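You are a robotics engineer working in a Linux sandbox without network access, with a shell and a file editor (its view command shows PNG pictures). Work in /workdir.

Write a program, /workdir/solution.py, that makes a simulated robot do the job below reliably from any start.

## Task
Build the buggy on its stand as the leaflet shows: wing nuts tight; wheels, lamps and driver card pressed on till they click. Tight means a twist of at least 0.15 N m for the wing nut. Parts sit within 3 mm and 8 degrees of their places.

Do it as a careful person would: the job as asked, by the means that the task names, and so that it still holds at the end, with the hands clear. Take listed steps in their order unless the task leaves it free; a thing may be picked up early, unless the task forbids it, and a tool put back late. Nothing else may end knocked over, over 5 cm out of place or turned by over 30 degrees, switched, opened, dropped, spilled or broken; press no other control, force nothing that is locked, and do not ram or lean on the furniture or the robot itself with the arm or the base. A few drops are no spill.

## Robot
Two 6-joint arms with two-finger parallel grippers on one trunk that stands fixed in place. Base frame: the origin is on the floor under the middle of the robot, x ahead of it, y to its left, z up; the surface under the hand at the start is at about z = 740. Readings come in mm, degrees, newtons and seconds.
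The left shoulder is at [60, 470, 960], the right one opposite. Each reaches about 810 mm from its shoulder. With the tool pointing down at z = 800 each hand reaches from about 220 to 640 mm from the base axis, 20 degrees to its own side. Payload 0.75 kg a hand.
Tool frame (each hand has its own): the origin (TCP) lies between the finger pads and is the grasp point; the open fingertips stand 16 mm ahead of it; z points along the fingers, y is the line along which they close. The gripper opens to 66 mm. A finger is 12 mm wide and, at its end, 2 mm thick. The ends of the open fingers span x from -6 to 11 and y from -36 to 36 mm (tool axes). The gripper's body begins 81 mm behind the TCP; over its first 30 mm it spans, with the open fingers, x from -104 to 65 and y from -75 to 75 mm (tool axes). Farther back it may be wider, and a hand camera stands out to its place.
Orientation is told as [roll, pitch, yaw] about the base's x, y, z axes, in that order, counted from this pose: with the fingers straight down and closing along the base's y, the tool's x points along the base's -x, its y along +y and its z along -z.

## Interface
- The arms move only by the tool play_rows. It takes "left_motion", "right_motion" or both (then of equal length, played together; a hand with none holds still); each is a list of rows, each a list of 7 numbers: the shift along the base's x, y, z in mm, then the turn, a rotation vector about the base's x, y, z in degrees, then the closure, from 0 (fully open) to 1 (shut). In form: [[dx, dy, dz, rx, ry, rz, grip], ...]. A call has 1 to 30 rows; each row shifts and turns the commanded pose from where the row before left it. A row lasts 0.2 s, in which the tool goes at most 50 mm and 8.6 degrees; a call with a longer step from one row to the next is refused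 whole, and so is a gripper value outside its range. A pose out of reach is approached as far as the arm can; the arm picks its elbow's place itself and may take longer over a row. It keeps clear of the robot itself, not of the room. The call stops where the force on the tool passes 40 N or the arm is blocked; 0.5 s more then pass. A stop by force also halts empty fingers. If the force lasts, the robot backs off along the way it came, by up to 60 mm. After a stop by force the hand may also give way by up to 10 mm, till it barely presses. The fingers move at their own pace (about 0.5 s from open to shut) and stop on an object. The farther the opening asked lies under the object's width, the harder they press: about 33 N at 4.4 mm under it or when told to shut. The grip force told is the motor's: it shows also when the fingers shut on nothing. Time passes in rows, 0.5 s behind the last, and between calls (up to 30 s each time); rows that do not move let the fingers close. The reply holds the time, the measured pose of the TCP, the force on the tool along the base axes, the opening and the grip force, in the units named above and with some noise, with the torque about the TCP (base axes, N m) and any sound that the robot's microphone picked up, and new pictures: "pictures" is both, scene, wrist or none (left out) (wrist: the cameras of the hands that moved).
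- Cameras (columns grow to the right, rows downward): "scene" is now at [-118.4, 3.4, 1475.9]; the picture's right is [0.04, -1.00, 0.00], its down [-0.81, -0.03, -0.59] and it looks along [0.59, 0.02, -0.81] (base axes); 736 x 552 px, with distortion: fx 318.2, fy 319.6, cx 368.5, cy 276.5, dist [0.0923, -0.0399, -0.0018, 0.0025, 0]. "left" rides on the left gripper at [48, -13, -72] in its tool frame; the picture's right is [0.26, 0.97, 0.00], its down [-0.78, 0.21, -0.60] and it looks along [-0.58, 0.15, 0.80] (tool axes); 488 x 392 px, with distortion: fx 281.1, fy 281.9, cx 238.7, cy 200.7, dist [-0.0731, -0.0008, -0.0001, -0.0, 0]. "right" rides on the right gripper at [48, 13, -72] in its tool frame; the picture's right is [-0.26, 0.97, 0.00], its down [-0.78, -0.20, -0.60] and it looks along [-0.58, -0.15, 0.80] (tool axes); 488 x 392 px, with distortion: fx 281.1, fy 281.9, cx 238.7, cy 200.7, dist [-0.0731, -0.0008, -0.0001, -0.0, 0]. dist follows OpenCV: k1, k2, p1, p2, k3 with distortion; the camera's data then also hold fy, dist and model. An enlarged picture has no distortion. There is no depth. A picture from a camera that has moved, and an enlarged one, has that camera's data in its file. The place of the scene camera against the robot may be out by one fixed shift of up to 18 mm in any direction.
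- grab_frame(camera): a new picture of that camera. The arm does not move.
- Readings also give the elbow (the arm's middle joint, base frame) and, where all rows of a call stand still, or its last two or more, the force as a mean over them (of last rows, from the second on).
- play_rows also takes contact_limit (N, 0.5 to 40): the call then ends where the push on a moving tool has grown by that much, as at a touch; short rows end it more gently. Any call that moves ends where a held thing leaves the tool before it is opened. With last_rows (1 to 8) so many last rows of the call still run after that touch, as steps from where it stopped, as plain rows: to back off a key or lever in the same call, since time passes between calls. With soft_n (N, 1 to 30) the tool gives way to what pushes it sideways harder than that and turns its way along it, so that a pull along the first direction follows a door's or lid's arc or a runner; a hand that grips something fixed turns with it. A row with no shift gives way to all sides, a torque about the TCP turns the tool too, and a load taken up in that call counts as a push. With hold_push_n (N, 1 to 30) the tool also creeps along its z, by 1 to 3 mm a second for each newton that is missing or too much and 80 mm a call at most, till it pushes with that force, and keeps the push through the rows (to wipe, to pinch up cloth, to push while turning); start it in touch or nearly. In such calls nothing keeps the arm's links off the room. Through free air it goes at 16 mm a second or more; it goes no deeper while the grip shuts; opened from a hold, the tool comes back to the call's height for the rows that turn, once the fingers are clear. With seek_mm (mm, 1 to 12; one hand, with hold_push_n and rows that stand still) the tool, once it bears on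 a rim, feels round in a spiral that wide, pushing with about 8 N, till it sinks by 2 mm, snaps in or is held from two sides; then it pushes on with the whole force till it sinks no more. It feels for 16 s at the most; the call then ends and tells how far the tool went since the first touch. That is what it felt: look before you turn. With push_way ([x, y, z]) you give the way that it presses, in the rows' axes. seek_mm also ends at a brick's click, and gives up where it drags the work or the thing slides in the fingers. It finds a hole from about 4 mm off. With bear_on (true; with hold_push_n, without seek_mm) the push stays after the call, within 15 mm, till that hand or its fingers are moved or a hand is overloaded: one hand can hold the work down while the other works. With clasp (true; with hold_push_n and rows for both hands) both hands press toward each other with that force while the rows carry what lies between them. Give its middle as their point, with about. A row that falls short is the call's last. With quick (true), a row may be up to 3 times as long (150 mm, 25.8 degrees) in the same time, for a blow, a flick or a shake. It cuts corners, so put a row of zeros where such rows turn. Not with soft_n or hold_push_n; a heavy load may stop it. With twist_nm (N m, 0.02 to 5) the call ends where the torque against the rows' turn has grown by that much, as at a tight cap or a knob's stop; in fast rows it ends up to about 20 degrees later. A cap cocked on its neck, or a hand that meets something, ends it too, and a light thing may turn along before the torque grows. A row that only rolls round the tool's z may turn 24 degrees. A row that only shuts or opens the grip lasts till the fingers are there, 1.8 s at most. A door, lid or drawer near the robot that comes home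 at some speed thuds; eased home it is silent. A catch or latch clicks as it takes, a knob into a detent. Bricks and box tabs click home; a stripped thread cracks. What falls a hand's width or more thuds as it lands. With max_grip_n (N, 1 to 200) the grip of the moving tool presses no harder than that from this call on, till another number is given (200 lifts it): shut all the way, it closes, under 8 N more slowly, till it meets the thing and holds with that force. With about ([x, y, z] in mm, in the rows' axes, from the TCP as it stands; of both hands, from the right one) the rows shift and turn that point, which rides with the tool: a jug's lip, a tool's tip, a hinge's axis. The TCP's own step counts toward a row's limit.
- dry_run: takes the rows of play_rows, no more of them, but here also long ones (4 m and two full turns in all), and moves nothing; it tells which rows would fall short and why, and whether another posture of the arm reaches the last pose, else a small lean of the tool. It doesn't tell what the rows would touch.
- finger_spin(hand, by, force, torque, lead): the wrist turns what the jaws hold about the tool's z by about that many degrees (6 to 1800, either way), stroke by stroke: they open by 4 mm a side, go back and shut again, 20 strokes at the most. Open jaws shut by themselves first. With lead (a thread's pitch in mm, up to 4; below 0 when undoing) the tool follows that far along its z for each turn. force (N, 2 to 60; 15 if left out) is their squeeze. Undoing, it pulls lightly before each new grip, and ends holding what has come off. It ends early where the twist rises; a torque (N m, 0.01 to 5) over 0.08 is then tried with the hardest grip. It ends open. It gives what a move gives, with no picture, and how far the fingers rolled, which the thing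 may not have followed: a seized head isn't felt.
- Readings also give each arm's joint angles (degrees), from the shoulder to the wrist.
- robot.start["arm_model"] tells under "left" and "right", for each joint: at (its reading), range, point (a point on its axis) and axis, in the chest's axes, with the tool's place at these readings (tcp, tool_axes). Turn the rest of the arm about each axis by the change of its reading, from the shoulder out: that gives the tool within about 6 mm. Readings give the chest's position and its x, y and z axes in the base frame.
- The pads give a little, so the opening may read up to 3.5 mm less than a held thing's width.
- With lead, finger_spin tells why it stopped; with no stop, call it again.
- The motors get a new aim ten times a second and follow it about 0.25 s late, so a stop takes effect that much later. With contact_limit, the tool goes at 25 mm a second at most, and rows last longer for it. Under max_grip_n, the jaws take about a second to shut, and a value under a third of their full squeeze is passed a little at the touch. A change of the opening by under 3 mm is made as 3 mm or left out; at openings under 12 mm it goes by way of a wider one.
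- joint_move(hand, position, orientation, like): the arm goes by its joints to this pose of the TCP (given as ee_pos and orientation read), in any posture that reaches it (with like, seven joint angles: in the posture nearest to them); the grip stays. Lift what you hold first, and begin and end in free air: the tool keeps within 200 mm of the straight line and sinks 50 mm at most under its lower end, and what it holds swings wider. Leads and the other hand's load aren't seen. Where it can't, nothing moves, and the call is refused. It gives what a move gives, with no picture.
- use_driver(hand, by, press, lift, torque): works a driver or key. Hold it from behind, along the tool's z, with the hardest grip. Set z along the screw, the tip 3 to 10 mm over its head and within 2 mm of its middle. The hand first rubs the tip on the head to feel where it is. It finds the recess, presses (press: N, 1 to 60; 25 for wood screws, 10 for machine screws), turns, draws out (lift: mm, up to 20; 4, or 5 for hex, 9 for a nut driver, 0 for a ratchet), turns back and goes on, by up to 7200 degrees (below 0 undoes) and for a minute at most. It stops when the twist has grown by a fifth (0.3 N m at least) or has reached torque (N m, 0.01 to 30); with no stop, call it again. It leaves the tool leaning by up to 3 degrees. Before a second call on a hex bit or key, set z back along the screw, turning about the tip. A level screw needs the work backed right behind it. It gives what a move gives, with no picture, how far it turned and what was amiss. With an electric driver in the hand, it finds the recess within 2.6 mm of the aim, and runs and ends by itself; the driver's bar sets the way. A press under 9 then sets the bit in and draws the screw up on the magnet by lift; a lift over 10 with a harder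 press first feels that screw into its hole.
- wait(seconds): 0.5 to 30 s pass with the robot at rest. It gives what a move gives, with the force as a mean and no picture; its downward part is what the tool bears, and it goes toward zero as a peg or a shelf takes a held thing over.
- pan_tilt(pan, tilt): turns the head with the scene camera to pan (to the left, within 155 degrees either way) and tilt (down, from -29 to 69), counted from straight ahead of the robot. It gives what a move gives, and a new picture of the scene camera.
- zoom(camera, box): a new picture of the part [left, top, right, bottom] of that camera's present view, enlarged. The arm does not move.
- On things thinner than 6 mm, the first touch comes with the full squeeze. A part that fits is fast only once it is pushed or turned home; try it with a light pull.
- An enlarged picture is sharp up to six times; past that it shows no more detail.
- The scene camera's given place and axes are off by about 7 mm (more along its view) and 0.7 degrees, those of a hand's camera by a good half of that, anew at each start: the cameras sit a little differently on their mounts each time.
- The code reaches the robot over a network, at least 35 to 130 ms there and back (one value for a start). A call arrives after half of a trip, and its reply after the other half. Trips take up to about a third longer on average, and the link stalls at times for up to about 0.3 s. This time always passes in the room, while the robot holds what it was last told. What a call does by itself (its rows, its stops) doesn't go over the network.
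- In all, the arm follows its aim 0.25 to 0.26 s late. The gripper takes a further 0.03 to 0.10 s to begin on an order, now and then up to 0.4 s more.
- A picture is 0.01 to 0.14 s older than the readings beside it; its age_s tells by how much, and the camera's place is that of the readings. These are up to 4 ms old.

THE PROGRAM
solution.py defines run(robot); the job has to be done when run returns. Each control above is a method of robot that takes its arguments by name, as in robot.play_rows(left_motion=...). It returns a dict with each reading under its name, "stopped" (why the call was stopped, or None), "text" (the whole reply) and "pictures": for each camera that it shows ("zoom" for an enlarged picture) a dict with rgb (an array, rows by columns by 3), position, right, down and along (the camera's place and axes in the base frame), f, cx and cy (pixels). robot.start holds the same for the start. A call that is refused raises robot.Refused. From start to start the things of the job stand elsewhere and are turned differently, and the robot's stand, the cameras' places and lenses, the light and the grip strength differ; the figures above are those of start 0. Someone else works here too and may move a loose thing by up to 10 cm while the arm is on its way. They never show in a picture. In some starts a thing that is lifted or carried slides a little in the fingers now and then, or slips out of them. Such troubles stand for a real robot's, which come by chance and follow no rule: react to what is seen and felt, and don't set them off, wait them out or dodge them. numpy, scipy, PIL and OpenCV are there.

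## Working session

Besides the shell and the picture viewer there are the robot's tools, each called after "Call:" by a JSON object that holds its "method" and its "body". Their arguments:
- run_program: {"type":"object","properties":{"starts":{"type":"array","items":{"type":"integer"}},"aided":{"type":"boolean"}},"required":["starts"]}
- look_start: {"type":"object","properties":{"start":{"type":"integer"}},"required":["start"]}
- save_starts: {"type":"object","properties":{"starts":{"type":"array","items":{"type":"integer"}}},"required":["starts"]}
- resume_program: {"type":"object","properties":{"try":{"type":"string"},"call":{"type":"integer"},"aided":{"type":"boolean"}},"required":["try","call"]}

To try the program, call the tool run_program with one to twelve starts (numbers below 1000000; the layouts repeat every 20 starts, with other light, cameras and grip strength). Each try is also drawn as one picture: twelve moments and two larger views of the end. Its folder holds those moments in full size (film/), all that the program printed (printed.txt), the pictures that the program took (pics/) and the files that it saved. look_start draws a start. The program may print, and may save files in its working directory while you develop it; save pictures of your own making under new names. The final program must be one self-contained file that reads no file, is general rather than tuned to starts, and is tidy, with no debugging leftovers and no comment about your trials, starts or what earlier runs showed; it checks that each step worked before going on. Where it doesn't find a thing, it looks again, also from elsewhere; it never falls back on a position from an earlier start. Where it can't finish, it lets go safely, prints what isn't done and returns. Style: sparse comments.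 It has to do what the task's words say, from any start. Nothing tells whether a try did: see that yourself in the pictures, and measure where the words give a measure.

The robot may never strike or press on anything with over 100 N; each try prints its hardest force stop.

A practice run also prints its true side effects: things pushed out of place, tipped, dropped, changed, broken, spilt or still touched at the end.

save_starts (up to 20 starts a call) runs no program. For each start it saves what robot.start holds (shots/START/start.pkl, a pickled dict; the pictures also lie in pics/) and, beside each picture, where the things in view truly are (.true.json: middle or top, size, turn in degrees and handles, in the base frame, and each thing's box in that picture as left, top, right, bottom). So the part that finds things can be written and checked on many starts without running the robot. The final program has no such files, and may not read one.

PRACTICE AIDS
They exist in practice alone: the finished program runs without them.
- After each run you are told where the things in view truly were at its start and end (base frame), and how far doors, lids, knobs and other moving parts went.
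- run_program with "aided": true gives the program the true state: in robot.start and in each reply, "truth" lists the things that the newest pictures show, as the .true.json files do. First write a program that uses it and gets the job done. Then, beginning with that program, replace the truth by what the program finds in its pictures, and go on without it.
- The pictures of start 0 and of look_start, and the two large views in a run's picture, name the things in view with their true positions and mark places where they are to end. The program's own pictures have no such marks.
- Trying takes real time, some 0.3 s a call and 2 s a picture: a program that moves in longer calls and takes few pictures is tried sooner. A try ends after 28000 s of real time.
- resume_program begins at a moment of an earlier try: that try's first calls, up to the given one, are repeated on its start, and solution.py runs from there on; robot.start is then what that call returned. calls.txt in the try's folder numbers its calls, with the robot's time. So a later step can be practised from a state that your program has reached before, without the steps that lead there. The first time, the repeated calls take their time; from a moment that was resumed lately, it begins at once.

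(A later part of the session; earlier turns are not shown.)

Call:
{"method": "run_program", "body": {"starts": [0,4,9,10]}}

```text
start 0: the program ran to its end; ended at 234 s after 78 calls; force stops 0; side effects: bg mast is still touched; picture: runs/018_start0/film.png
truly, at the start (base frame, mm): yellow drive motor middle [405.0, 282.0, 760.0], turned 0.0 degrees; yellow drive motor middle [534.0, 282.0, 760.0], turned -180.0 degrees; yellow drive motor middle [406.0, -182.0, 760.0], turned 0.0 degrees; yellow drive motor middle [535.0, -182.0, 760.0], turned -180.0 degrees; teal clamp bar middle [457.0, 390.0, 760.0], turned -90.0 degrees; teal clamp bar middle [509.0, 390.0, 760.0], turned -90.0 degrees; grey bumper middle [562.0, 460.0, 755.0], turned -123.0 degrees; block battery middle [489.0, -230.0, 773.0], turned 120.0 degrees; flag mast middle [580.0, -303.0, 801.0], turned -90.0 degrees; red wheel middle [363.0, 184.0, 775.0], turned 0.0 degrees; red wheel middle [453.0, 184.0, 775.0], turned -180.0 degrees; red wheel middle [364.0, -84.0, 775.0], turned 0.0 degrees; red wheel middle [454.0, -84.0, 775.0], turned -180.0 degrees; wing nut middle [355.0, 415.0, 755.0], turned 162.0 degrees; amber lamp middle [254.0, -290.0, 747.0], turned 82.0 degrees; wing nut middle [409.0, 351.0, 755.0], turned -34.0 degrees
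truly, at the end (base frame, mm): yellow drive motor middle [406.0, 282.0, 760.0], turned 0.0 degrees; yellow drive motor middle [535.0, 282.0, 760.0], turned -180.0 degrees; yellow drive motor middle [406.0, -181.0, 760.0], turned 0.0 degrees; yellow drive motor middle [535.0, -181.0, 760.0], turned -180.0 degrees; teal clamp bar middle [457.0, 390.0, 760.0], turned -90.0 degrees; teal clamp bar middle [509.0, 390.0, 760.0], turned -90.0 degrees; grey bumper middle [562.0, 460.0, 755.0], turned -123.0 degrees; block battery middle [489.0, -230.0, 773.0], turned 120.0 degrees; flag mast middle [589.0, 65.0, 867.0], turned 1.0 degrees; red wheel middle [364.0, 184.0, 775.0], turned 0.0 degrees; red wheel middle [454.0, 184.0, 775.0], turned -180.0 degrees; red wheel middle [364.0, -84.0, 775.0], turned 0.0 degrees; red wheel middle [455.0, -88.0, 775.0], turned 163.0 degrees; wing nut middle [355.0, 416.0, 755.0], turned 162.0 degrees; amber lamp middle [254.0, -290.0, 747.0], turned 82.0 degrees; wing nut middle [409.0, 351.0, 755.0], turned -34.0 degrees

start 4: the program ran to its end; ended at 181 s after 78 calls; force stops 0; side effects: bg clamp0 is still touched; picture: runs/018_start4/film.png
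truly, at the start (base frame, mm): yellow drive motor middle [405.0, 232.0, 760.0], turned 0.0 degrees; yellow drive motor middle [535.0, 232.0, 760.0], turned 180.0 degrees; yellow drive motor middle [405.0, -232.0, 760.0], turned 0.0 degrees; yellow drive motor middle [535.0, -232.0, 760.0], turned -180.0 degrees; teal clamp bar middle [457.0, 340.0, 760.0], turned -90.0 degrees; teal clamp bar middle [509.0, 340.0, 760.0], turned -90.0 degrees; grey bumper middle [336.0, 327.0, 755.0], turned 84.0 degrees; block battery middle [473.0, -274.0, 773.0], turned 70.0 degrees; flag mast middle [580.0, -353.0, 801.0], turned -90.0 degrees; red wheel middle [363.0, 134.0, 775.0], turned 0.0 degrees; red wheel middle [453.0, 134.0, 775.0], turned -180.0 degrees; red wheel middle [363.0, -134.0, 775.0], turned 0.0 degrees; red wheel middle [453.0, -134.0, 775.0], turned 180.0 degrees; wing nut middle [416.0, 388.0, 755.0], turned 143.0 degrees; amber lamp middle [300.0, -330.0, 756.0], turned 96.0 degrees; wing nut middle [566.0, 320.0, 755.0], turned -8.0 degrees
truly, at the end (base frame, mm): yellow drive motor middle [406.0, 232.0, 760.0], turned 0.0 degrees; yellow drive motor middle [535.0, 232.0, 760.0], turned -180.0 degrees; yellow drive motor middle [406.0, -232.0, 760.0], turned 0.0 degrees; yellow drive motor middle [535.0, -232.0, 760.0], turned -180.0 degrees; teal clamp bar middle [433.0, -5.0, 834.0], turned -91.0 degrees; teal clamp bar middle [509.0, 340.0, 760.0], turned -90.0 degrees; grey bumper middle [336.0, 327.0, 755.0], turned 84.0 degrees; block battery middle [473.0, -274.0, 773.0], turned 70.0 degrees; flag mast middle [580.0, -353.0, 801.0], turned -90.0 degrees; red wheel middle [364.0, 134.0, 775.0], turned 0.0 degrees; red wheel middle [454.0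, 134.0, 775.0], turned 180.0 degrees; red wheel middle [364.0, -134.0, 775.0], turned 0.0 degrees; red wheel middle [454.0, -134.0, 775.0], turned -180.0 degrees; wing nut middle [416.0, 388.0, 755.0], turned 143.0 degrees; amber lamp middle [300.0, -330.0, 756.0], turned 96.0 degrees; wing nut middle [567.0, 320.0, 755.0], turned -8.0 degrees

start 9: the program ran to its end; ended at 166 s after 80 calls; force stops 0; side effects: bg battery is still touched; picture: runs/018_start9/film.png
truly, at the start (base frame, mm): yellow drive motor middle [405.0, 232.0, 760.0], turned 0.0 degrees; yellow drive motor middle [535.0, 232.0, 760.0], turned 180.0 degrees; yellow drive motor middle [405.0, -232.0, 760.0], turned 0.0 degrees; yellow drive motor middle [535.0, -232.0, 760.0], turned -180.0 degrees; teal clamp bar middle [457.0, 340.0, 760.0], turned -90.0 degrees; teal clamp bar middle [509.0, 340.0, 760.0], turned -90.0 degrees; grey bumper middle [600.0, 404.0, 755.0], turned 14.0 degrees; block battery middle [396.0, -314.0, 773.0], turned -5.0 degrees; flag mast middle [580.0, -353.0, 801.0], turned -90.0 degrees; red wheel middle [363.0, 134.0, 775.0], turned 0.0 degrees; red wheel middle [453.0, 134.0, 775.0], turned -180.0 degrees; red wheel middle [363.0, -134.0, 775.0], turned 0.0 degrees; red wheel middle [453.0, -134.0, 775.0], turned 180.0 degrees; wing nut middle [402.0, 397.0, 755.0], turned -17.0 degrees; amber lamp middle [613.0, -380.0, 756.0], turned -115.0 degrees; wing nut middle [399.0, 350.0, 755.0], turned -139.0 degrees
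truly, at the end (base frame, mm): yellow drive motor middle [405.0, 231.0, 760.0], turned 0.0 degrees; yellow drive motor middle [534.0, 231.0, 760.0], turned 180.0 degrees; yellow drive motor middle [405.0, -232.0, 760.0], turned 0.0 degrees; yellow drive motor middle [534.0, -232.0, 760.0], turned 180.0 degrees; teal clamp bar middle [457.0, 340.0, 760.0], turned -90.0 degrees; teal clamp bar middle [509.0, 340.0, 760.0], turned -90.0 degrees; grey bumper middle [600.0, 404.0, 755.0], turned 14.0 degrees; block battery middle [504.0, 2.0, 831.0], turned 90.0 degrees; flag mast middle [580.0, -353.0, 801.0], turned -90.0 degrees; red wheel middle [363.0, 134.0, 775.0], turned 0.0 degrees; red wheel middle [453.0, 134.0, 775.0], turned 180.0 degrees; red wheel middle [363.0, -134.0, 775.0], turned 0.0 degrees; red wheel middle [453.0, -134.0, 775.0], turned -180.0 degrees; wing nut middle [402.0, 396.0, 755.0], turned -17.0 degrees; amber lamp middle [613.0, -381.0, 756.0], turned -115.0 degrees; wing nut middle [399.0, 349.0, 755.0], turned -139.0 degrees

start 10: the program ran to its end; ended at 225 s after 78 calls; force stops 0; side effects: bg motor0 is still touched; picture: runs/018_start10/film.png
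truly, at the start (base frame, mm): yellow drive motor middle [405.0, 232.0, 760.0], turned 0.0 degrees; yellow drive motor middle [535.0, 232.0, 760.0], turned 180.0 degrees; yellow drive motor middle [405.0, -232.0, 760.0], turned 0.0 degrees; yellow drive motor middle [535.0, -232.0, 760.0], turned -180.0 degrees; teal clamp bar middle [457.0, 340.0, 760.0], turned -90.0 degrees; teal clamp bar middle [509.0, 340.0, 760.0], turned -90.0 degrees; grey bumper middle [299.0, 189.0, 755.0], turned -89.0 degrees; block battery middle [357.0, -347.0, 773.0], turned 157.0 degrees; flag mast middle [580.0, -353.0, 801.0], turned -90.0 degrees; red wheel middle [363.0, 134.0, 775.0], turned 0.0 degrees; red wheel middle [453.0, 134.0, 775.0], turned -180.0 degrees; red wheel middle [363.0, -134.0, 775.0], turned 0.0 degrees; red wheel middle [453.0, -134.0, 775.0], turned 180.0 degrees; wing nut middle [563.0, 292.0, 755.0], turned -5.0 degrees; amber lamp middle [611.0, -383.0, 756.0], turned -90.0 degrees; wing nut middle [399.0, 376.0, 755.0], turned -158.0 degrees
truly, at the end (base frame, mm): yellow drive motor middle [424.0, 16.0, 795.0], turned 0.0 degrees; yellow drive motor middle [526.0, 216.0, 760.0], turned -180.0 degrees; yellow drive motor middle [400.0, -249.0, 760.0], turned 0.0 degrees; yellow drive motor middle [529.0, -248.0, 760.0], turned -180.0 degrees; teal clamp bar middle [448.0, 323.0, 760.0], turned -90.0 degrees; teal clamp bar middle [500.0, 323.0, 760.0], turned -90.0 degrees; grey bumper middle [290.0, 171.0, 755.0], turned -89.0 degrees; block battery middle [352.0, -364.0, 773.0], turned 157.0 degrees; flag mast middle [574.0, -372.0, 801.0], turned -90.0 degrees; red wheel middle [355.0, 117.0, 775.0], turned 0.0 degrees; red wheel middle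 [445.0, 117.0, 775.0], turned -180.0 degrees; red wheel middle [357.0, -151.0, 775.0], turned 0.0 degrees; red wheel middle [448.0, -151.0, 775.0], turned -180.0 degrees; wing nut middle [554.0, 276.0, 755.0], turned -5.0 degrees; amber lamp middle [607.0, -399.0, 756.0], turned -90.0 degrees; wing nut middle [389.0, 359.0, 755.0], turned -157.0 degrees
```

```bash
cd /workdir && for s in 0 4 9 10; do echo == $s; grep "HOVER\|SEEK\|AFTER\|mount\|leg" runs/018_start$s/log.txt | cut -c1-210 | sed 's/ F \[.*//'; done
```

```text
== 0
0 0s mount left [-1.5 0.5 -2.2 0.2 -0.5 0.3] 0.88
0 0s mount right [7.7 4.7 -6.8 -0.1 -0.8 0.2] 0.95
11 26s leg flag mast right 2.13 True lean 54.05 open 24 [-0.4 0.2 0.9]
26 54s    HOVER aside [1.8 -1.9] out [2.2] turn [-0.7 0.1 0.6]
27 73s SEEK 19.20 head pan, tilt: [3.1, 48.0]
28 73s    AFTER aside [0.3 -0.1] out [-14.0] turn [-1.9 2.0 2.1]
33 80s    HOVER aside [-0.5 10.7] out [7.3] turn [6.2 -3.5 -1.3]
34 98s SEEK 18.10 head pan, tilt: [3.1, 48.0]
35 98s    AFTER aside [2.2 13.5] out [4.1] turn [5.9 -3.3 -1.9]
40 103s    HOVER aside [-13.2 12.6] out [10.0] turn [3.5 -2.2 4.8]
41 123s SEEK 20.50 head pan, tilt: [3.1, 48.0]
42 123s    AFTER aside [-6.0 18.3] out [-13.7] turn [7.6 -5.2 3.3]
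47 130s    HOVER aside [-2.8 11.7] out [7.8] turn [6.0 -2.1 -0.4]
48 149s SEEK 18.80 head pan, tilt: [3.1, 48.0]
49 149s    AFTER aside [0.1 17.4] out [-13.3] turn [9.4 -4.6 -1.9]
54 154s    HOVER aside [2.2 3.8] out [2.9] turn [2.9 -0.8 0.3]
55 174s SEEK 19.10 head pan, tilt: [3.1, 48.0]
56 174s    AFTER aside [10.0 16.9] out [4.5] turn [10.4 -4.0 -3.5]
61 179s    HOVER aside [-5.2 2.7] out [6.0] turn [-1.9 1.0 -0.4]
62 197s SEEK 18.50 head pan, tilt: [3.1, 48.0]
63 197s    AFTER aside [-5.5 3.2] out [0.5] turn [-0.2 -0.3 -4.9]
68 203s    HOVER aside [1.2 4.4] out [10.9] turn [0.7 -1.6 3.8]
69 222s SEEK 19.70 head pan, tilt: [3.1, 48.0]
70 222s    AFTER aside [4.7 10.2] out [2.1] turn [1.4 -1.9 1.3]
75 228s    HOVER aside [-2.3 7.9] out [10.0] turn [0.8 -1.3 0.1]
76 232s SEEK 4.30 stopped in row 2 (right hand): it sank and bears again, or is held from two sides; the commanded pose is now the measured one
77 232s    AFTER aside [-1.7 14.5] out [-13.2] turn [2.4 -2.2 0.9]
== 4
0 0s mount left [3.5 -2.1 -1.0 0.5 -0.3 0.3] 0.88
0 0s mount right [3.2 -3.7 -1.8 0.1 -0.7 -0.5] 0.87
11 25s leg front clamp bar left 0.32 True lean 22.01 open 32.00 [0.0 0.0 1.0]
26 43s    HOVER aside [2.2 1.0 2.5 1.0] out [1.9 2.2] turn [-0.7 0.3 0.8]
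27 52s SEEK 9.50 stopped in row 2 (left hand): it sank and bears again, or is held from two sides; the commanded pose is now the measured one
28 52s    AFTER aside [-0.3 0.7 0.5 0.7] out [-16.2 -15.9] turn [-0.7 -0.6 1.8]
33 57s    HOVER aside [-1.2 4.6 -1.3 4.6] out [1.7 1.5] turn [0.5 0.4 -0.2]
34 74s SEEK 16.90 head pan, tilt: [3.1, 47.9]
35 74s    AFTER aside [-0.1 3.2 -0.1 3.4] out [-0.3 2.9] turn [-6.9 -0.4 -0.1]
40 79s    HOVER aside [-1.1 0.6 -1.3 0.6] out [1.9 1.9] turn [-0.0 0.5 -0.4]
41 98s SEEK 18.70 head pan, tilt: [3.1, 47.9]
42 98s    AFTER aside [0.9 -0.6 0.9 -0.6] out [-16.6 -16.1] turn [-1.0 -1.2 0.1]
47 103s    HOVER aside [5.0 -4.3 5.3 -4.3] out [7.2 7.1] turn [0.2 0.2 0.6]
48 121s SEEK 18.30 head pan, tilt: [3.1, 47.9]
49 121s    AFTER aside [13.6 -12.4 14.5 -12.3] out [-2.6 -4.5] turn [3.9 -1.6 1.7]
54 126s    HOVER aside [1.5 0.2 1.6 0.3] out [5.4 6.0] turn [-1.2 -1.0 0.1]
55 137s SEEK 11.10 stopped in row 2 (left hand): it sank and bears again, or is held from two sides; the commanded pose is now the measured one
56 137s    AFTER aside [-0.1 0.7 0.5 0.7] out [-16.2 -15.6] turn [-1.2 -2.0 1.3]
61 142s    HOVER aside [-0.9 2.6 -1.0 2.6] out [1.8 1.6] turn [0.4 0.5 -0.3]
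62 146s SEEK 3.70 stopped in row 2 (left hand): it sank and bears again, or is held from two sides; the commanded pose is now the measured one
63 146s    AFTER aside [-0.1 0.6 0.0 0.6] out [-16.4 -16.2] turn [-0.3 0.9 0.2]
68 150s    HOVER aside [-3.3 -1.4 -3.6 -1.4] out [2.2 1.8] turn [0.8 1.1 -0.5]
69 167s SEEK 16.90 head pan, tilt: [3.1, 47.9]
70 167s    AFTER aside [-2.5 -0.9 -2.6 -0.9] out [1.6 2.0] turn [-0.8 -0.7 -0.2]
75 172s    HOVER aside [1.9 -0.7 1.7 -0.7] out [1.7 1.7] turn [-0.0 -0.1 -0.3]
76 179s SEEK 7.30 stopped in row 2 (left hand): it sank and bears again, or is held from two sides; the commanded pose is now the measured one
77 179s    AFTER aside [-0.2 0.3 -0.1 0.3] out [-15.6 -15.2] turn [-0.9 -1.6 0.1]
== 9
0 0s mount left [2.5 1.2 -2.3 -0.4 -0.6 0.4] 0.87
0 0s mount right [3.8 -4.2 -3.7 -0.2 -0.3 -0.2] 0.90
11 25s leg battery right 0.72 True lean 37.55 open 33.40 [0.0 0.0 1.0]
28 52s    HOVER aside [2.7 0.4 2.3 0.4] out [2.4 2.2] turn [-0.4 -0.1 0.8]
29 70s SEEK 18.10 head pan, tilt: [3.1, 48.1]
30 70s    AFTER aside [4.7 1.6 4.1 1.6] out [-2.0 -1.3] turn [1.5 -1.1 1.3]
35 75s    HOVER aside [-0.5 1.9 -0.2 1.9] out [3.6 4.2] turn [1.4 -1.0 -0.5]
36 80s SEEK 4.60 stopped in row 2 (right hand): it sank and bears again, or is held from two sides; the commanded pose is now the measured one
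37 80s    AFTER aside [-0.4 1.9 -0.2 1.9] out [-12.0 -11.3] turn [1.4 -0.7 -0.4]
42 85s    HOVER aside [-4.9 -0.9 -4.9 -0.9] out [-1.7 -1.6] turn [0.1 0.9 -0.1]
43 102s SEEK 17.10 head pan, tilt: [3.1, 48.1]
44 102s    AFTER aside [-3.6 0.0 -3.1 -0.0] out [-1.6 -1.0] turn [1.3 0.2 -1.1]
49 106s    HOVER aside [-1.1 -2.9 -0.8 -2.9] out [-0.3 -0.4] turn [-0.1 0.6 -0.5]
50 110s SEEK 4.00 stopped in row 2 (right hand): it sank and bears again, or is held from two sides; the commanded pose is now the measured one
51 110s    AFTER aside [0.1 1.8 0.2 1.8] out [-11.6 -11.3] turn [0.6 0.3 -0.4]
56 115s    HOVER aside [-0.6 -1.6 -0.8 -1.6] out [-1.5 -1.7] turn [-0.4 0.6 0.4]
57 118s SEEK 3.30 stopped in row 2 (right hand): it sank and bears again, or is held from two sides; the commanded pose is now the measured one
58 118s    AFTER aside [0.0 1.9 0.1 1.9] out [-11.7 -11.4] turn [0.6 0.4 -0.1]
63 123s    HOVER aside [-2.3 0.1 -2.3 0.1] out [-1.2 -1.3] turn [-0.1 1.6 -0.1]
64 126s SEEK 3.20 stopped in row 2 (right hand): it sank and bears again, or is held from two sides; the commanded pose is now the measured one
65 126s    AFTER aside [-0.3 1.6 -0.1 1.6] out [-10.9 -11.2] turn [-0.5 1.3 -0.4]
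70 131s    HOVER aside [-4.6 -2.4 -4.7 -2.4] out [-1.5 -1.5] turn [-0.1 0.6 0.3]
71 148s SEEK 17.30 head pan, tilt: [3.1, 48.1]
72 148s    AFTER aside [-3.5 -2.7 -2.9 -2.7] out [-0.9 -0.8] turn [0.4 0.1 -1.4]
77 153s    HOVER aside [1.8 -1.1 1.9 -1.1] out [1.2 1.5] turn [0.7 0.3 -0.4]
78 164s SEEK 11.80 stopped in row 2 (right hand): it sank and bears again, or is held from two sides; the commanded pose is now the measured one
79 164s    AFTER aside [-0.4 1.0 -0.2 1.0] out [-11.5 -10.5] turn [2.1 -1.3 -0.5]
== 10
0 0s mount left [4.5 -0.3 -11.0 0.8 -0.4 0.1] 0.90
0 0s mount right [1.0 -5.8 2.2 0.3 -0.5 -0.0] 0.92
11 25s leg front left motor left 1.10 True lean 22.47 open 34.70 [0.0 0.0 1.0]
26 46s    HOVER aside [1.4 -0.4 1.4 -0.1] out [2.7 1.7] turn [0.3 1.1 0.2]
27 64s SEEK 18.30 head pan, tilt: [2.9, 48.0]
28 64s    AFTER aside [0.5 -1.1 0.5 0.2] out [-6.0 -4.8] turn [0.2 -1.2 1.4]
33 69s    HOVER aside [1.5 1.6 1.5 2.3] out [2.5 3.0] turn [0.7 -0.4 0.7]
34 87s SEEK 18.30 head pan, tilt: [2.9, 48.0]
35 87s    AFTER aside [0.2 -0.1 0.2 -1.5] out [-6.0 -7.0] turn [-0.9 1.0 -1.3]
40 92s    HOVER aside [-15.1 -4.9 -15.1 -6.6] out [0.4 0.4] turn [0.7 0.0 -1.8]
41 109s SEEK 17.30 head pan, tilt: [2.9, 48.0]
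42 109s    AFTER aside [-17.8 -4.0 -17.8 -7.8] out [-0.4 1.8] turn [-0.3 -2.3 -4.0]
47 114s    HOVER aside [6.3 16.5 6.3 16.4] out [0.1 -0.1] turn [0.8 0.2 -0.1]
48 132s SEEK 17.80 head pan, tilt: [2.9, 48.0]
49 132s    AFTER aside [12.2 14.3 12.0 14.7] out [-3.4 1.1] turn [-1.2 -4.6 0.4]
54 138s    HOVER aside [2.5 3.0 2.5 2.4] out [2.5 3.8] turn [0.4 -1.4 -0.6]
55 156s SEEK 18.30 head pan, tilt: [2.9, 48.0]
56 156s    AFTER aside [7.3 0.1 7.1 -1.1] out [-5.4 -1.3] turn [-2.2 -4.2 -1.4]
61 160s    HOVER aside [-4.6 -2.4 -4.6 -3.7] out [4.1 4.4] turn [0.5 -0.3 -1.3]
62 179s SEEK 18.10 head pan, tilt: [2.9, 48.0]
63 179s    AFTER aside [-1.7 -4.8 -1.8 -4.9] out [0.7 2.8] turn [-1.5 -2.1 -0.1]
68 183s    HOVER aside [2.7 -0.4 2.7 0.3] out [3.9 4.6] turn [-1.5 -0.7 0.7]
69 201s SEEK 18.10 head pan, tilt: [2.9, 48.0]
70 201s    AFTER aside [10.3 -0.2 10.0 -0.6] out [-5.8 -1.1] turn [-3.3 -4.8 -0.5]
75 206s    HOVER aside [-1.2 -5.5 -1.2 -6.3] out [5.5 5.8] turn [0.1 -0.3 -0.8]
76 224s SEEK 17.90 head pan, tilt: [2.9, 48.0]
77 224s    AFTER aside [0.6 -4.7 0.6 -5.5] out [0.5 2.1] turn [-1.8 -1.6 -0.8]
```

```bash
cd /workdir && ls && wc -l src/*.py
```

```text
__pycache__
build.py
cfg.json
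dev.py
dev0.py
dev1.py
dev2.py
e1.py
e2.py
ed.py
est.py
kin.py
lib.py
pics
plot.py
pmodel.py
runs
shots
show.py
solution.py
src
start0
t1.py
t10.py
t11.py
t12.py
t13.py
t14.py
t15.py
t16.py
t17.py
t18.py
t19.py
t2.py
t20.py
t21.py
t22.py
t23.py
t24.py
t25.py
t26.py
t27.py
t28.py
t29.py
t3.py
t30.py
t31.py
t32.py
t4.py
t5.py
t6.py
t7.py
t8.py
t9.py
tmp
tools_m.py
   77 src/10_math.py
  121 src/20_solids.py
  197 src/30_vision.py
  183 src/40_models.py
  103 src/45_hand.py
  252 src/50_find.py
  185 src/60_plan.py
  307 src/70_arm.py
  112 src/75_cell.py
  199 src/80_skills.py
   14 src/90_main.py
 1750 total
```

```bash
cd /workdir && cat src/10_math.py src/20_solids.py src/40_models.py
```

```text
import math

import cv2
import numpy as np
from scipy.optimize import linprog
from scipy.spatial.transform import Rotation

X, Y, Z = np.eye(3)
RAD = math.pi / 180
DOWN = np.diag([-1.0, 1.0, -1.0])


def vec(*a):
    return np.array(a, float)


def norm(v):
    return float(np.linalg.norm(v))


def unit(v):
    return v / max(norm(v), 1e-12)


def rot(v):
    return cv2.Rodrigues(np.asarray(v, float) * RAD)[0]


def rotvec(R):
    v = vec(R[2, 1] - R[1, 2], R[0, 2] - R[2, 0], R[1, 0] - R[0, 1])
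    a = math.atan2(norm(v), R[0, 0] + R[1, 1] + R[2, 2] - 1)
    return unit(v) * a / RAD if a < 3 else Rotation.from_matrix(R).as_rotvec(degrees=True)


def angle(a, b):
    return math.degrees(math.acos(min(1.0, max(-1.0, float(unit(a) @ unit(b))))))


def pose(p=(0, 0, 0), R=None):
    T = np.eye(4)
    T[:3, 3] = p
    if R is not None:
        T[:3, :3] = R
    return T


def inv(T):
    return pose(-T[:3, :3].T @ T[:3, 3], T[:3, :3].T)


def apply(T, P):
    return np.asarray(P, float) @ T[:3, :3].T + T[:3, 3]


def shifted(T, d):
    return pose(T[:3, 3] + d, T[:3, :3])


def motion(d, about):
    """Rigid motion by shift d[:3] and turn d[3:] about a point."""
    R = rot(d[3:])
    return pose(about + d[:3] - R @ about, R)


def between(A, B, about=None):
    """The shift and turn that take pose A to pose B."""
    about = A[:3, 3] if about is None else about
    M = B @ inv(A)
    return np.r_[apply(M, about) - about, rotvec(M[:3, :3])]


def spread(shift, turn, R=np.eye(3)):
    """Square root of a pose covariance, from deviations along the axes of R."""
    L = np.zeros((6, 6))
    L[:3, :3] = R * (np.ones(3) * shift)
    L[3:, 3:] = R * (np.ones(3) * turn)
    return L
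# ---------------------------------------------------------------- solids

class Solid:
    """A convex solid lofted through rings of points."""

    def __init__(self, rings, colour, curved=False, trust=1.0):
        V = np.array(rings, float)
        K, N = V.shape[:2]
        self.points, self.colour, self.trust = V.reshape(-1, 3), vec(*colour), trust
        self.centre = (self.points.min(0) + self.points.max(0)) / 2
        self.radius = np.linalg.norm(self.points - self.centre, axis=1).max()
        W = np.roll(V, -1, 1)
        n = np.cross(W[1:] - V[:-1], V[1:] - W[:-1]).reshape(-1, 3)
        on = np.r_[V[:-1].reshape(-1, 3), V[0, :1], V[-1, :1]]
        n = np.r_[n, [np.cross(V[k], W[k]).sum(0) for k in (0, -1)]]
        n /= np.linalg.norm(n, axis=1)[:, None]
        n *= np.sign(((on - self.points.mean(0)) * n).sum(1))[:, None]
        self.n, self.d = n, (n * on).sum(1)
        side = np.arange((K - 1) * N).reshape(K - 1, N)
        caps = np.full((1, N), (K - 1) * N)
        self.a = np.r_[V.reshape(-1, 3), V[:-1].reshape(-1, 3)]
        self.b = np.r_[W.reshape(-1, 3), V[1:].reshape(-1, 3)]
        self.n1 = n[np.r_[np.r_[caps, side].ravel(), side.ravel()]]
        self.n2 = n[np.r_[np.r_[side, caps + 1].ravel(), np.roll(side, 1, 1).ravel()]]
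        self.smooth = np.full(len(self.a), curved)
        self.smooth[:N] = self.smooth[(K - 1) * N:K * N] = False


AXES = {'x': [2, 0, 1], 'y': [0, 2, 1], 'z': [0, 1, 2]}


def prism(outline, lo, hi, colour, axis='z', **kw):
    return Solid([np.c_[outline, np.full(len(outline), h)][:, AXES[axis]] for h in (lo, hi)], colour, **kw)


def box(x0, x1, y0, y1, z0, z1, colour, **kw):
    return prism([(x0, y0), (x1, y0), (x1, y1), (x0, y1)], z0, z1, colour, **kw)


def lathe(at, profile, colour, axis='z', sides=20, **kw):
    t = np.arange(sides) * 2 * math.pi / sides
    grow = 2 / (1 + math.cos(math.pi / sides))
    rings = [np.c_[at[0] + grow * r * np.cos(t), at[1] + grow * r * np.sin(t), np.full(sides, h)] for r, h in profile]
    return Solid([ring[:, AXES[axis]] for ring in rings], colour, curved=True, **kw)


def rod(at, r, lo, hi, colour, axis='z', **kw):
    return lathe(at, [(r, lo), (r, hi)], colour, axis, **kw)


def skin(solid, gap):
    """Points all over a solid that has two rings."""
    low, high = np.split(solid.points, 2)
    points = []
    for t in np.linspace(0, 1, int(np.linalg.norm(high - low, axis=1).max() / gap) + 2):
        ring = low + (high - low) * t
        for size in np.linspace(1, 0, int(solid.radius / 2 / gap) + 2 if t in (0, 1) else 1):
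            loop = ring.mean(0) + (ring - ring.mean(0)) * size
            for a, b in zip(loop, np.roll(loop, -1, 0)):
                points.append(np.linspace(a, b, int(norm(b - a) / gap) + 1, endpoint=False))
    points = np.concatenate(points)
    return points[np.unique(np.rint(points / gap * 3), axis=0, return_index=True)[1]]


class Shape:
    """Convex solids, and lines drawn on level ground, in one frame."""

    def __init__(self, solids, lines=()):
        self.solids = solids
        self.centres = np.array([s.centre for s in solids])
        self.radii = np.array([s.radius for s in solids])
        self.points = np.concatenate([s.points for s in solids])
        self.los, self.his = [np.array([f(s.points, 0) for s in solids]) for f in (np.min, np.max)]
        self.lo, self.hi = self.los.min(0), self.his.max(0)
        self.centre = (self.lo + self.hi) / 2
        self.radius = np.linalg.norm(self.points - self.centre, axis=1).max()
        cols = [np.concatenate([getattr(s, k) for s in solids]) for k in ('a', 'b', 'n1', 'n2', 'smooth')]
        cols.append(np.concatenate([np.full(len(s.a), s.trust) for s in solids]))
        cols.append(np.zeros(len(cols[0]), bool))
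        if len(lines):
            L, m = np.array(lines, float), len(lines)
            up = np.tile(Z, (m, 1))
            more = [L[:, 0], L[:, 1], up, up, np.zeros(m, bool), np.ones(m), np.ones(m, bool)]
            cols = [np.concatenate(c) for c in zip(cols, more)]
        a, b = cols[:2]
        cuts = np.ceil(np.linalg.norm(b - a, axis=1) / 16 + 1e-9).astype(int) * (cols[5] > 0)
        i = np.repeat(np.arange(len(a)), cuts)
        k = np.arange(len(i)) - np.repeat(np.cumsum(cuts) - cuts, cuts)
        step = (b - a)[i] / cuts[i, None]
        self.source, self.span = i, np.c_[k, k + 1] / cuts[i, None]
        self.a, self.b = a[i] + step * k[:, None], a[i] + step * (k[:, None] + 1)
        self.n1, self.n2, self.smooth, self.trust, self.line = [c[i] for c in cols[2:]]


def cast(things, origin, rays, shade=0.34):
    """Distance, shaded colour and index of the first thing that each unit ray meets."""
    dist = np.full(len(rays), np.inf)
    colour = np.full((len(rays), 3), 128.0)
    who = np.full(len(rays), -1)
    for k, (shape, T) in enumerate(things):
        R = T[:3, :3]
        o, D = (origin - T[:3, 3]) @ R, rays @ R
        c = shape.centre - o
        near = np.nonzero(c @ c - np.maximum(D @ c, 0) ** 2 < shape.radius ** 2)[0]
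        if not len(near):
            continue
        C = shape.centres - o
        close = (C * C).sum(1) - np.maximum(D[near] @ C.T, 0) ** 2 < shape.radii ** 2
        for j in np.nonzero(close.any(0))[0]:
            s, i = shape.solids[j], near[close[:, j]]
            slope = D[i] @ s.n.T
            slope[slope == 0] = 1e-12
            t = (s.d - s.n @ o) / slope
            entry = np.where(slope < 0, t, -np.inf)
            face = entry.argmax(1)
            t_in = entry[np.arange(len(i)), face]
            hit = (t_in < np.where(slope > 0, t, np.inf).min(1)) & (t_in > 0) & (t_in < dist[i])
            i = i[hit]
            dist[i], who[i] = t_in[hit], k
            colour[i] = s.colour * (1 - shade + shade * np.maximum(s.n[face[hit]] @ R[2], 0))[:, None]
    return dist, colour, who
# ---------------------------------------------------------------- the kit
# Lengths are in mm. The world frame is the board's: origin on the middle of the mat, x away from the robot.

BLUE, TAN, DARK, TYRE, RED = (65, 100, 150), (190, 170, 120), (58, 58, 64), (48, 46, 46), (130, 36, 42)
YELLOW, STEEL, WHITE, TEAL = (218, 172, 38), (125, 128, 133), (210, 208, 202), (64, 136, 141)
GREEN, AMBER, GREY, HOLE = (55, 120, 75), (215, 118, 30), (92, 92, 98), (18, 20, 24)
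GOLD, PINK, TABLE, GRIPPER = (225, 185, 70), (130, 100, 112), (122, 122, 124), (40, 40, 43)
MAT, TABLE_Z, MAT_HEIGHT = vec(170, 420), -9.0, 749.0
MAST_HOLDER = vec(116.2, -341, 0)
BOTH = (1, -1)


def walls(x, y, hx, hy, wx, wy, h, colour):
    return [box(x - hx, x + hx, y - hy, y - hy + wy, 0, h, colour), box(x - hx, x + hx, y + hy - wy, y + hy, 0, h, colour),
            box(x - hx, x - hx + wx, y - hy + wy, y + hy - wy, 0, h, colour),
            box(x + hx - wx, x + hx, y - hy + wy, y + hy - wy, 0, h, colour)]


def block(x, y, hx, hy, z0, z1, colour, **kw):
    return box(x - hx, x + hx, y - hy, y + hy, z0, z1, colour, **kw)


def rounded(x0, x1, hy, z0, z1, c, colour):
    def ring(i, z):
        a, b, y, k = x0 + i, x1 - i, hy - i, c - 0.586 * i
        return [(a + k, -y, z), (b - k, -y, z), (b, k - y, z), (b, y - k, z), (b - k, y, z), (a + k, y, z), (a, y - k, z),
                (a, k - y, z)]
    solid = Solid([ring(c, z0), ring(0, z0 + c), ring(0, z1 - c), ring(c, z1)], colour)
    solid.smooth[:] = True
    return solid


def make_board():
    solids = [block(0, 0, *MAT, -0.3, 0, BLUE), block(0, 0, *MAT, TABLE_Z, -0.3, TAN, trust=0.1),
              box(-220, 500, -700, 680, -40, TABLE_Z, TABLE, trust=0), rod(MAST_HOLDER, 10, 0, 15.7, TAN)]
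    for s in BOTH:
        solids += [block(20.3 + s * 109.2, 0, 3.6, 20, 0, 20, TAN), block(20.3, s * 49.3, 20, 2.9, 0, 20, TAN),
                   block(35.6 + s * 3.5, -351.2, 2, 17, 0, 7.7, TAN), block(18.3, 341.3 + s * 25.1, 48.3, 3, 0, 8, TAN)]
        solids += [block(x + s * 16, y, 1.7, 11, 0, 5, TAN, trust=0.2) for x in (-102, -12) for y in (134.2, -134.2)]
    return Shape(solids, [[(x, -400, 0), (x, 400, 0)] for x in range(-160, 161, 20)] +
                 [[(-160, y, 0), (160, y, 0)] for y in range(-400, 401, 20)])


def make_chassis():
    solids = [block(0, 0, 105.2, 46, -4, 0, TAN), rod((91.9, 0), 8, 0, 15, DARK), rod((91.9, 0), 4.4, 15, 15.02, HOLE)]
    solids += walls(-18.15, 0, 4.8, 18.8, 3.3, 2, 7.7, (250, 248, 240)) + walls(15.1, 0, 11.85, 16.3, 2.5, 2.5, 9.85, DARK)
    for a in BOTH:
        solids += [block(a * 55.5, 0, 5.8, 17.9, 0, 21.5, DARK), rod((a * 55.5, 0), 2.5, 21.5, 39, STEEL, sides=12, trust=0.5),
                   rod((-94.7, a * 30), 2.45, 0, 18.5, (110, 110, 110), sides=12, trust=0.5)]
        for b in BOTH:
            solids += walls(a * 41.85, b * 33.2, 34.95, 12.65, 2.6, 2.6, 5.6, DARK)
            solids.append(rod((a * 55.5, b * 13.55), 2, 21.5, 28, STEEL, sides=12, trust=0.2))
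    return Shape(solids)


BOARD, CHASSIS = make_board(), make_chassis()
ON_STAND = pose((20.3, 0, 21))


def turns(axis, step, span=360):
    return [rot(axis * a) for a in np.arange(0, span, step)]


class Kind:
    """A type of part.

    rests: the ways it lies on a flat, of which the first `steady` are fit to set it down in.
    pinches: (point, closing axis, width, how far the fingertips pass the point).
    twins: turns that leave it the same.
    keys: the points that have to line up with its seat.
    """

    def __init__(self, name, solids, rests, steady, pinches, twins=(np.eye(3),), axis=None, keys=((0, 0, 0),)):
        self.name, self.shape, self.steady, self.pinches, self.axis = name, Shape(solids), steady, pinches, axis
        self.twins, self.keys = np.array([pose(R=R) for R in twins]), vec(*keys)
        self.outline = skin(box(*np.c_[self.shape.lo, self.shape.hi].ravel(), DARK), 6)
        self.rests = [pose(-(R @ solids[0].centre) * (1, 1, 0) - Z * (self.shape.points @ R[2]).min(), R) for R in rests]

    def turn(self, A, B):
        """The least angle between two poses of such a part."""
        trace = np.einsum('ij,nji->n', A[:3, :3].T @ B[:3, :3], self.twins[:, :3, :3]).max()
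        return math.degrees(math.acos(np.clip((trace - 1) / 2, -1, 1)))


def make_motor():
    t = np.linspace(-1, 1, 5) * math.asin(0.77)
    can = [(10 * s * math.sin(a), 10 * s * math.cos(a)) for s in BOTH for a in t]
    solids = [rounded(-10.9, 26, 9.35, -11.2, 11.2, 1.2, YELLOW), box(42.7, 46.1, -8.3, 8.3, -10.2, 10.2, WHITE, trust=0.4),
              prism(can, 26, 45, (138, 152, 162), 'x', curved=True, trust=0.4),
              prism(can, 45, 50.2, (150, 154, 156), 'x', curved=True, trust=0.4),
              rod((0, 0), 4.5, 50.2, 52.4, (150, 154, 156), 'x', sides=12, trust=0.3),
              rod((0, 0), 4.2, 9.35, 14.5, (180, 135, 20), 'y', sides=16),
              lathe((0, 0), [(2.7, 14.5), (2.7, 22), (2, 23.2)], (195, 190, 190), 'y', sides=12)]
    pinches = [((x, 0, z), Y, 18.7, 0) for x, h in ((13, 2), (20, 2), (21, 5.5), (-6, 6.5)) for z in (-h, h)]
    pinches += [((35.5, 0, 0), Y, 15.4, 1), ((18, 0, 0), Z, 22.4, 2)]
    return Kind('motor', solids, [np.eye(3), rot(X * 180), rot(X * 90), rot(Y * -90), rot(X * -55), rot(X * -125)], 3, pinches,
                keys=[(-10, 0, 0), (46, 0, 0)])


def make_plank(name, hx, hy, hz, holes, colour):
    solids = [block(0, 0, hx, hy, -hz, hz, colour)] + [rod((0, y), r, -hz - 0.02, hz + 0.02, HOLE, sides=16) for y, r in holes]
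    pinches = [((0, y, 0), X, 2 * hx, 1.5) for y in (0, 8, -8, 20, -20, 32, -32)] + [((0, 0, 0), Z, 2 * hz, 1.5)]
    pinches += [((0, y, 0), unit(vec(hx, 0, z)), 2 * math.hypot(hx, hz), 2.5) for y in (0, 8, -8) for z in (-hz, hz)]
    return Kind(name, solids, [np.eye(3), rot(Y * 90)], 2, pinches, [np.eye(3), rot(X * 180), rot(Y * 180), rot(Z * 180)],
                keys=[(0, y, 0) for y, _ in holes[-2:]])


def make_nut():
    wing = [(5, 1.2), (7, 1.2), (14, 7.2), (14, 15), (10.2, 16), (4.2, 7.2)]
    solids = [rod((0, 0), 5.8, 0, 7.2, STEEL, sides=16, trust=0.6)]
    solids += [prism([(s * x, z) for x, z in wing], -1.2, 1.2, STEEL, 'y') for s in BOTH]
    rests = [np.eye(3), rot(X * 90), rot(X * 113), rot(Y * 130.6)]
    return Kind('wing nut', solids, rests, 1, [((0, 0, 10), X, 28, 1.5), ((0, 0, 4.5), Y, 11.2, 0.5)], turns(Z, 180))


def make_wheel():
    solids = [rod((0, 0), 6.8, -8.9, 8.8, RED, 'y', sides=16), rod((0, 0), 22.4, 5.5, 8.9, RED, 'y', sides=32),
              rod((0, 0), 3.2, -8.92, -8.8, (60, 18, 20), 'y', sides=12, trust=0.5)]
    for k in range(12):
        t = (k + np.linspace(0, 1, 4)) * 30 * RAD
        arc = np.c_[np.cos(t), np.sin(t)]
        solids.append(prism(np.r_[arc * 26.05, arc[[3, 0]] * 22.3], -7.8, 7.8, TYRE, 'y', curved=True))
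    return Kind('wheel', solids, [rot(X * -90), np.eye(3), rot(X * 87)], 1, [((0, 0, 0), X, 52, 4)], turns(Y, 15), axis=Y)


def make_lamp():
    solids = [rod((0, 0), 7, 0, 8.9, (198, 196, 192)),
              lathe((0, 0), [(6.9, 8.9), (6.8, 12), (5.3, 15), (3.1, 17), (1, 17.8)], AMBER, sides=16)]
    return Kind('lamp', solids, [np.eye(3), rot(Y * 90)], 1, [((0, 0, 7.5), Y, 14, 1.5)], turns(Z, 15), axis=Z)


def make_card():
    solids = [block(0, 0, 0.8, 15.1, 0, 42.2, GREEN), block(0, 0, 6, 9.2, 22.5, 40.5, (66, 66, 72))]
    solids += [block(0, (k - 2.5) * 4.7, 0.83, 1.4, 1, 9.3, GOLD, trust=0.5) for k in range(6)]
    pinches = [((0, 0, 31.5), X, 12, 1.5), ((0, 0, 31.5), Y, 30.2, 1), ((0, 0, 22), Y, 30.2, 1)]
    return Kind('driver card', solids, [rot(Y * 90), rot(Y * 103), rot(X * 90)], 1, pinches, turns(Z, 180),
                keys=[(0, 15, 0), (0, -15, 0)])


def make_battery():
    solids = [rounded(-8.7, 8.7, 13.1, 0, 44.8, 0.6, (32, 40, 54)), block(0, 0, 8.73, 12.5, 30.4, 44, (40, 130, 85)),
              block(0, 0, 8.1, 13.13, 30.4, 44, (40, 130, 85), trust=0.3)]
    solids += [rod((0, s * 6.5), 3.4, 44.8, 48, (100, 100, 105), sides=12, trust=0.3) for s in BOTH]
    pinches = [((0, 0, z), axis, width, 1) for z in (24, 36) for axis, width in ((X, 17.4), (Y, 26.2))]
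    return Kind('battery', solids, [np.eye(3), rot(Y * 90), rot(X * 90)], 3, pinches, turns(Z, 180),
                keys=[(0, 13, 0), (0, -13, 0)])


def make_mast():
    solids = [rod((0, 0), 4, 0, 104.5, (135, 122, 92), sides=16), rod((0, 0), 4.05, 82, 102, PINK, sides=16, trust=0.4),
              box(4, 30, -0.5, 0.5, 82, 102, PINK)]
    pinches = [((0, 0, z), R @ X, 8, 3) for z in (36, 66) for R in turns(Z, 15, 180)] + [((0, 0, 66), X, 8, 1.5)]
    return Kind('flag mast', solids, [rot(X * 90), rot(X * -90), np.eye(3)], 2, pinches)


MOTOR, NUT, WHEEL, LAMP = make_motor(), make_nut(), make_wheel(), make_lamp()
CARD, BATTERY, MAST = make_card(), make_battery(), make_mast()
BAR = make_plank('clamp bar', 8, 42, 3, [(0, 3), (13.55, 2.65), (-13.55, 2.65)], TEAL)
BUMPER = make_plank('bumper', 9, 46, 6, [(30, 3.15), (-30, 3.15)], GREY)


class Seat:
    """Where a part belongs on the chassis: it enters along `way` and goes in by `travel`."""

    def __init__(self, name, kind, at, travel, R=None, way=-Z, click=False, drop=0.0):
        self.name, self.kind, self.T, self.travel, self.way, self.click = name, kind, pose(at, R), travel, way, click
        self.drop = drop
        self.part = None


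def make_seats():
    """The seats in the leaflet's order."""
    ends, sides = {1: 'rear', -1: 'front'}, {1: 'left', -1: 'right'}
    corners = [(a, b, f'{ends[a]} {sides[b]}') for a in BOTH for b in BOTH]
    seats = [Seat(f'{name} motor', MOTOR, (a * 62.6, b * 33.2, 11.2), 5.6, np.diag([-a, b, -a * b])) for a, b, name in corners]
    seats += [Seat(f'{ends[a]} clamp bar', BAR, (a * 55.5, 0, 25.4), 16.6) for a in BOTH]
    seats += [Seat(f'{ends[a]} wing nut', NUT, (a * 55.5, 0, 28.4), 10.6) for a in BOTH]
    seats += [Seat(f'{name} wheel', WHEEL, (a * 62.6, b * 56.8, 11.2), 8.5, np.diag([b, b, 1]), -b * Y, True)
              for a, b, name in corners]
    seats.append(Seat('bumper', BUMPER, (-94.7, 0, 6), 18.5, drop=8))
    seats += [Seat(f'{sides[b]} lamp', LAMP, (-94.7, b * 30, 12), 6.5, click=True) for b in BOTH]
    return seats + [Seat('driver card', CARD, (-18.15, 0, 0), 7.7, click=True), Seat('battery', BATTERY, (15.1, 0, 0), 9.85),
                    Seat('flag mast', MAST, (91.9, 0, 0), 15)]
```

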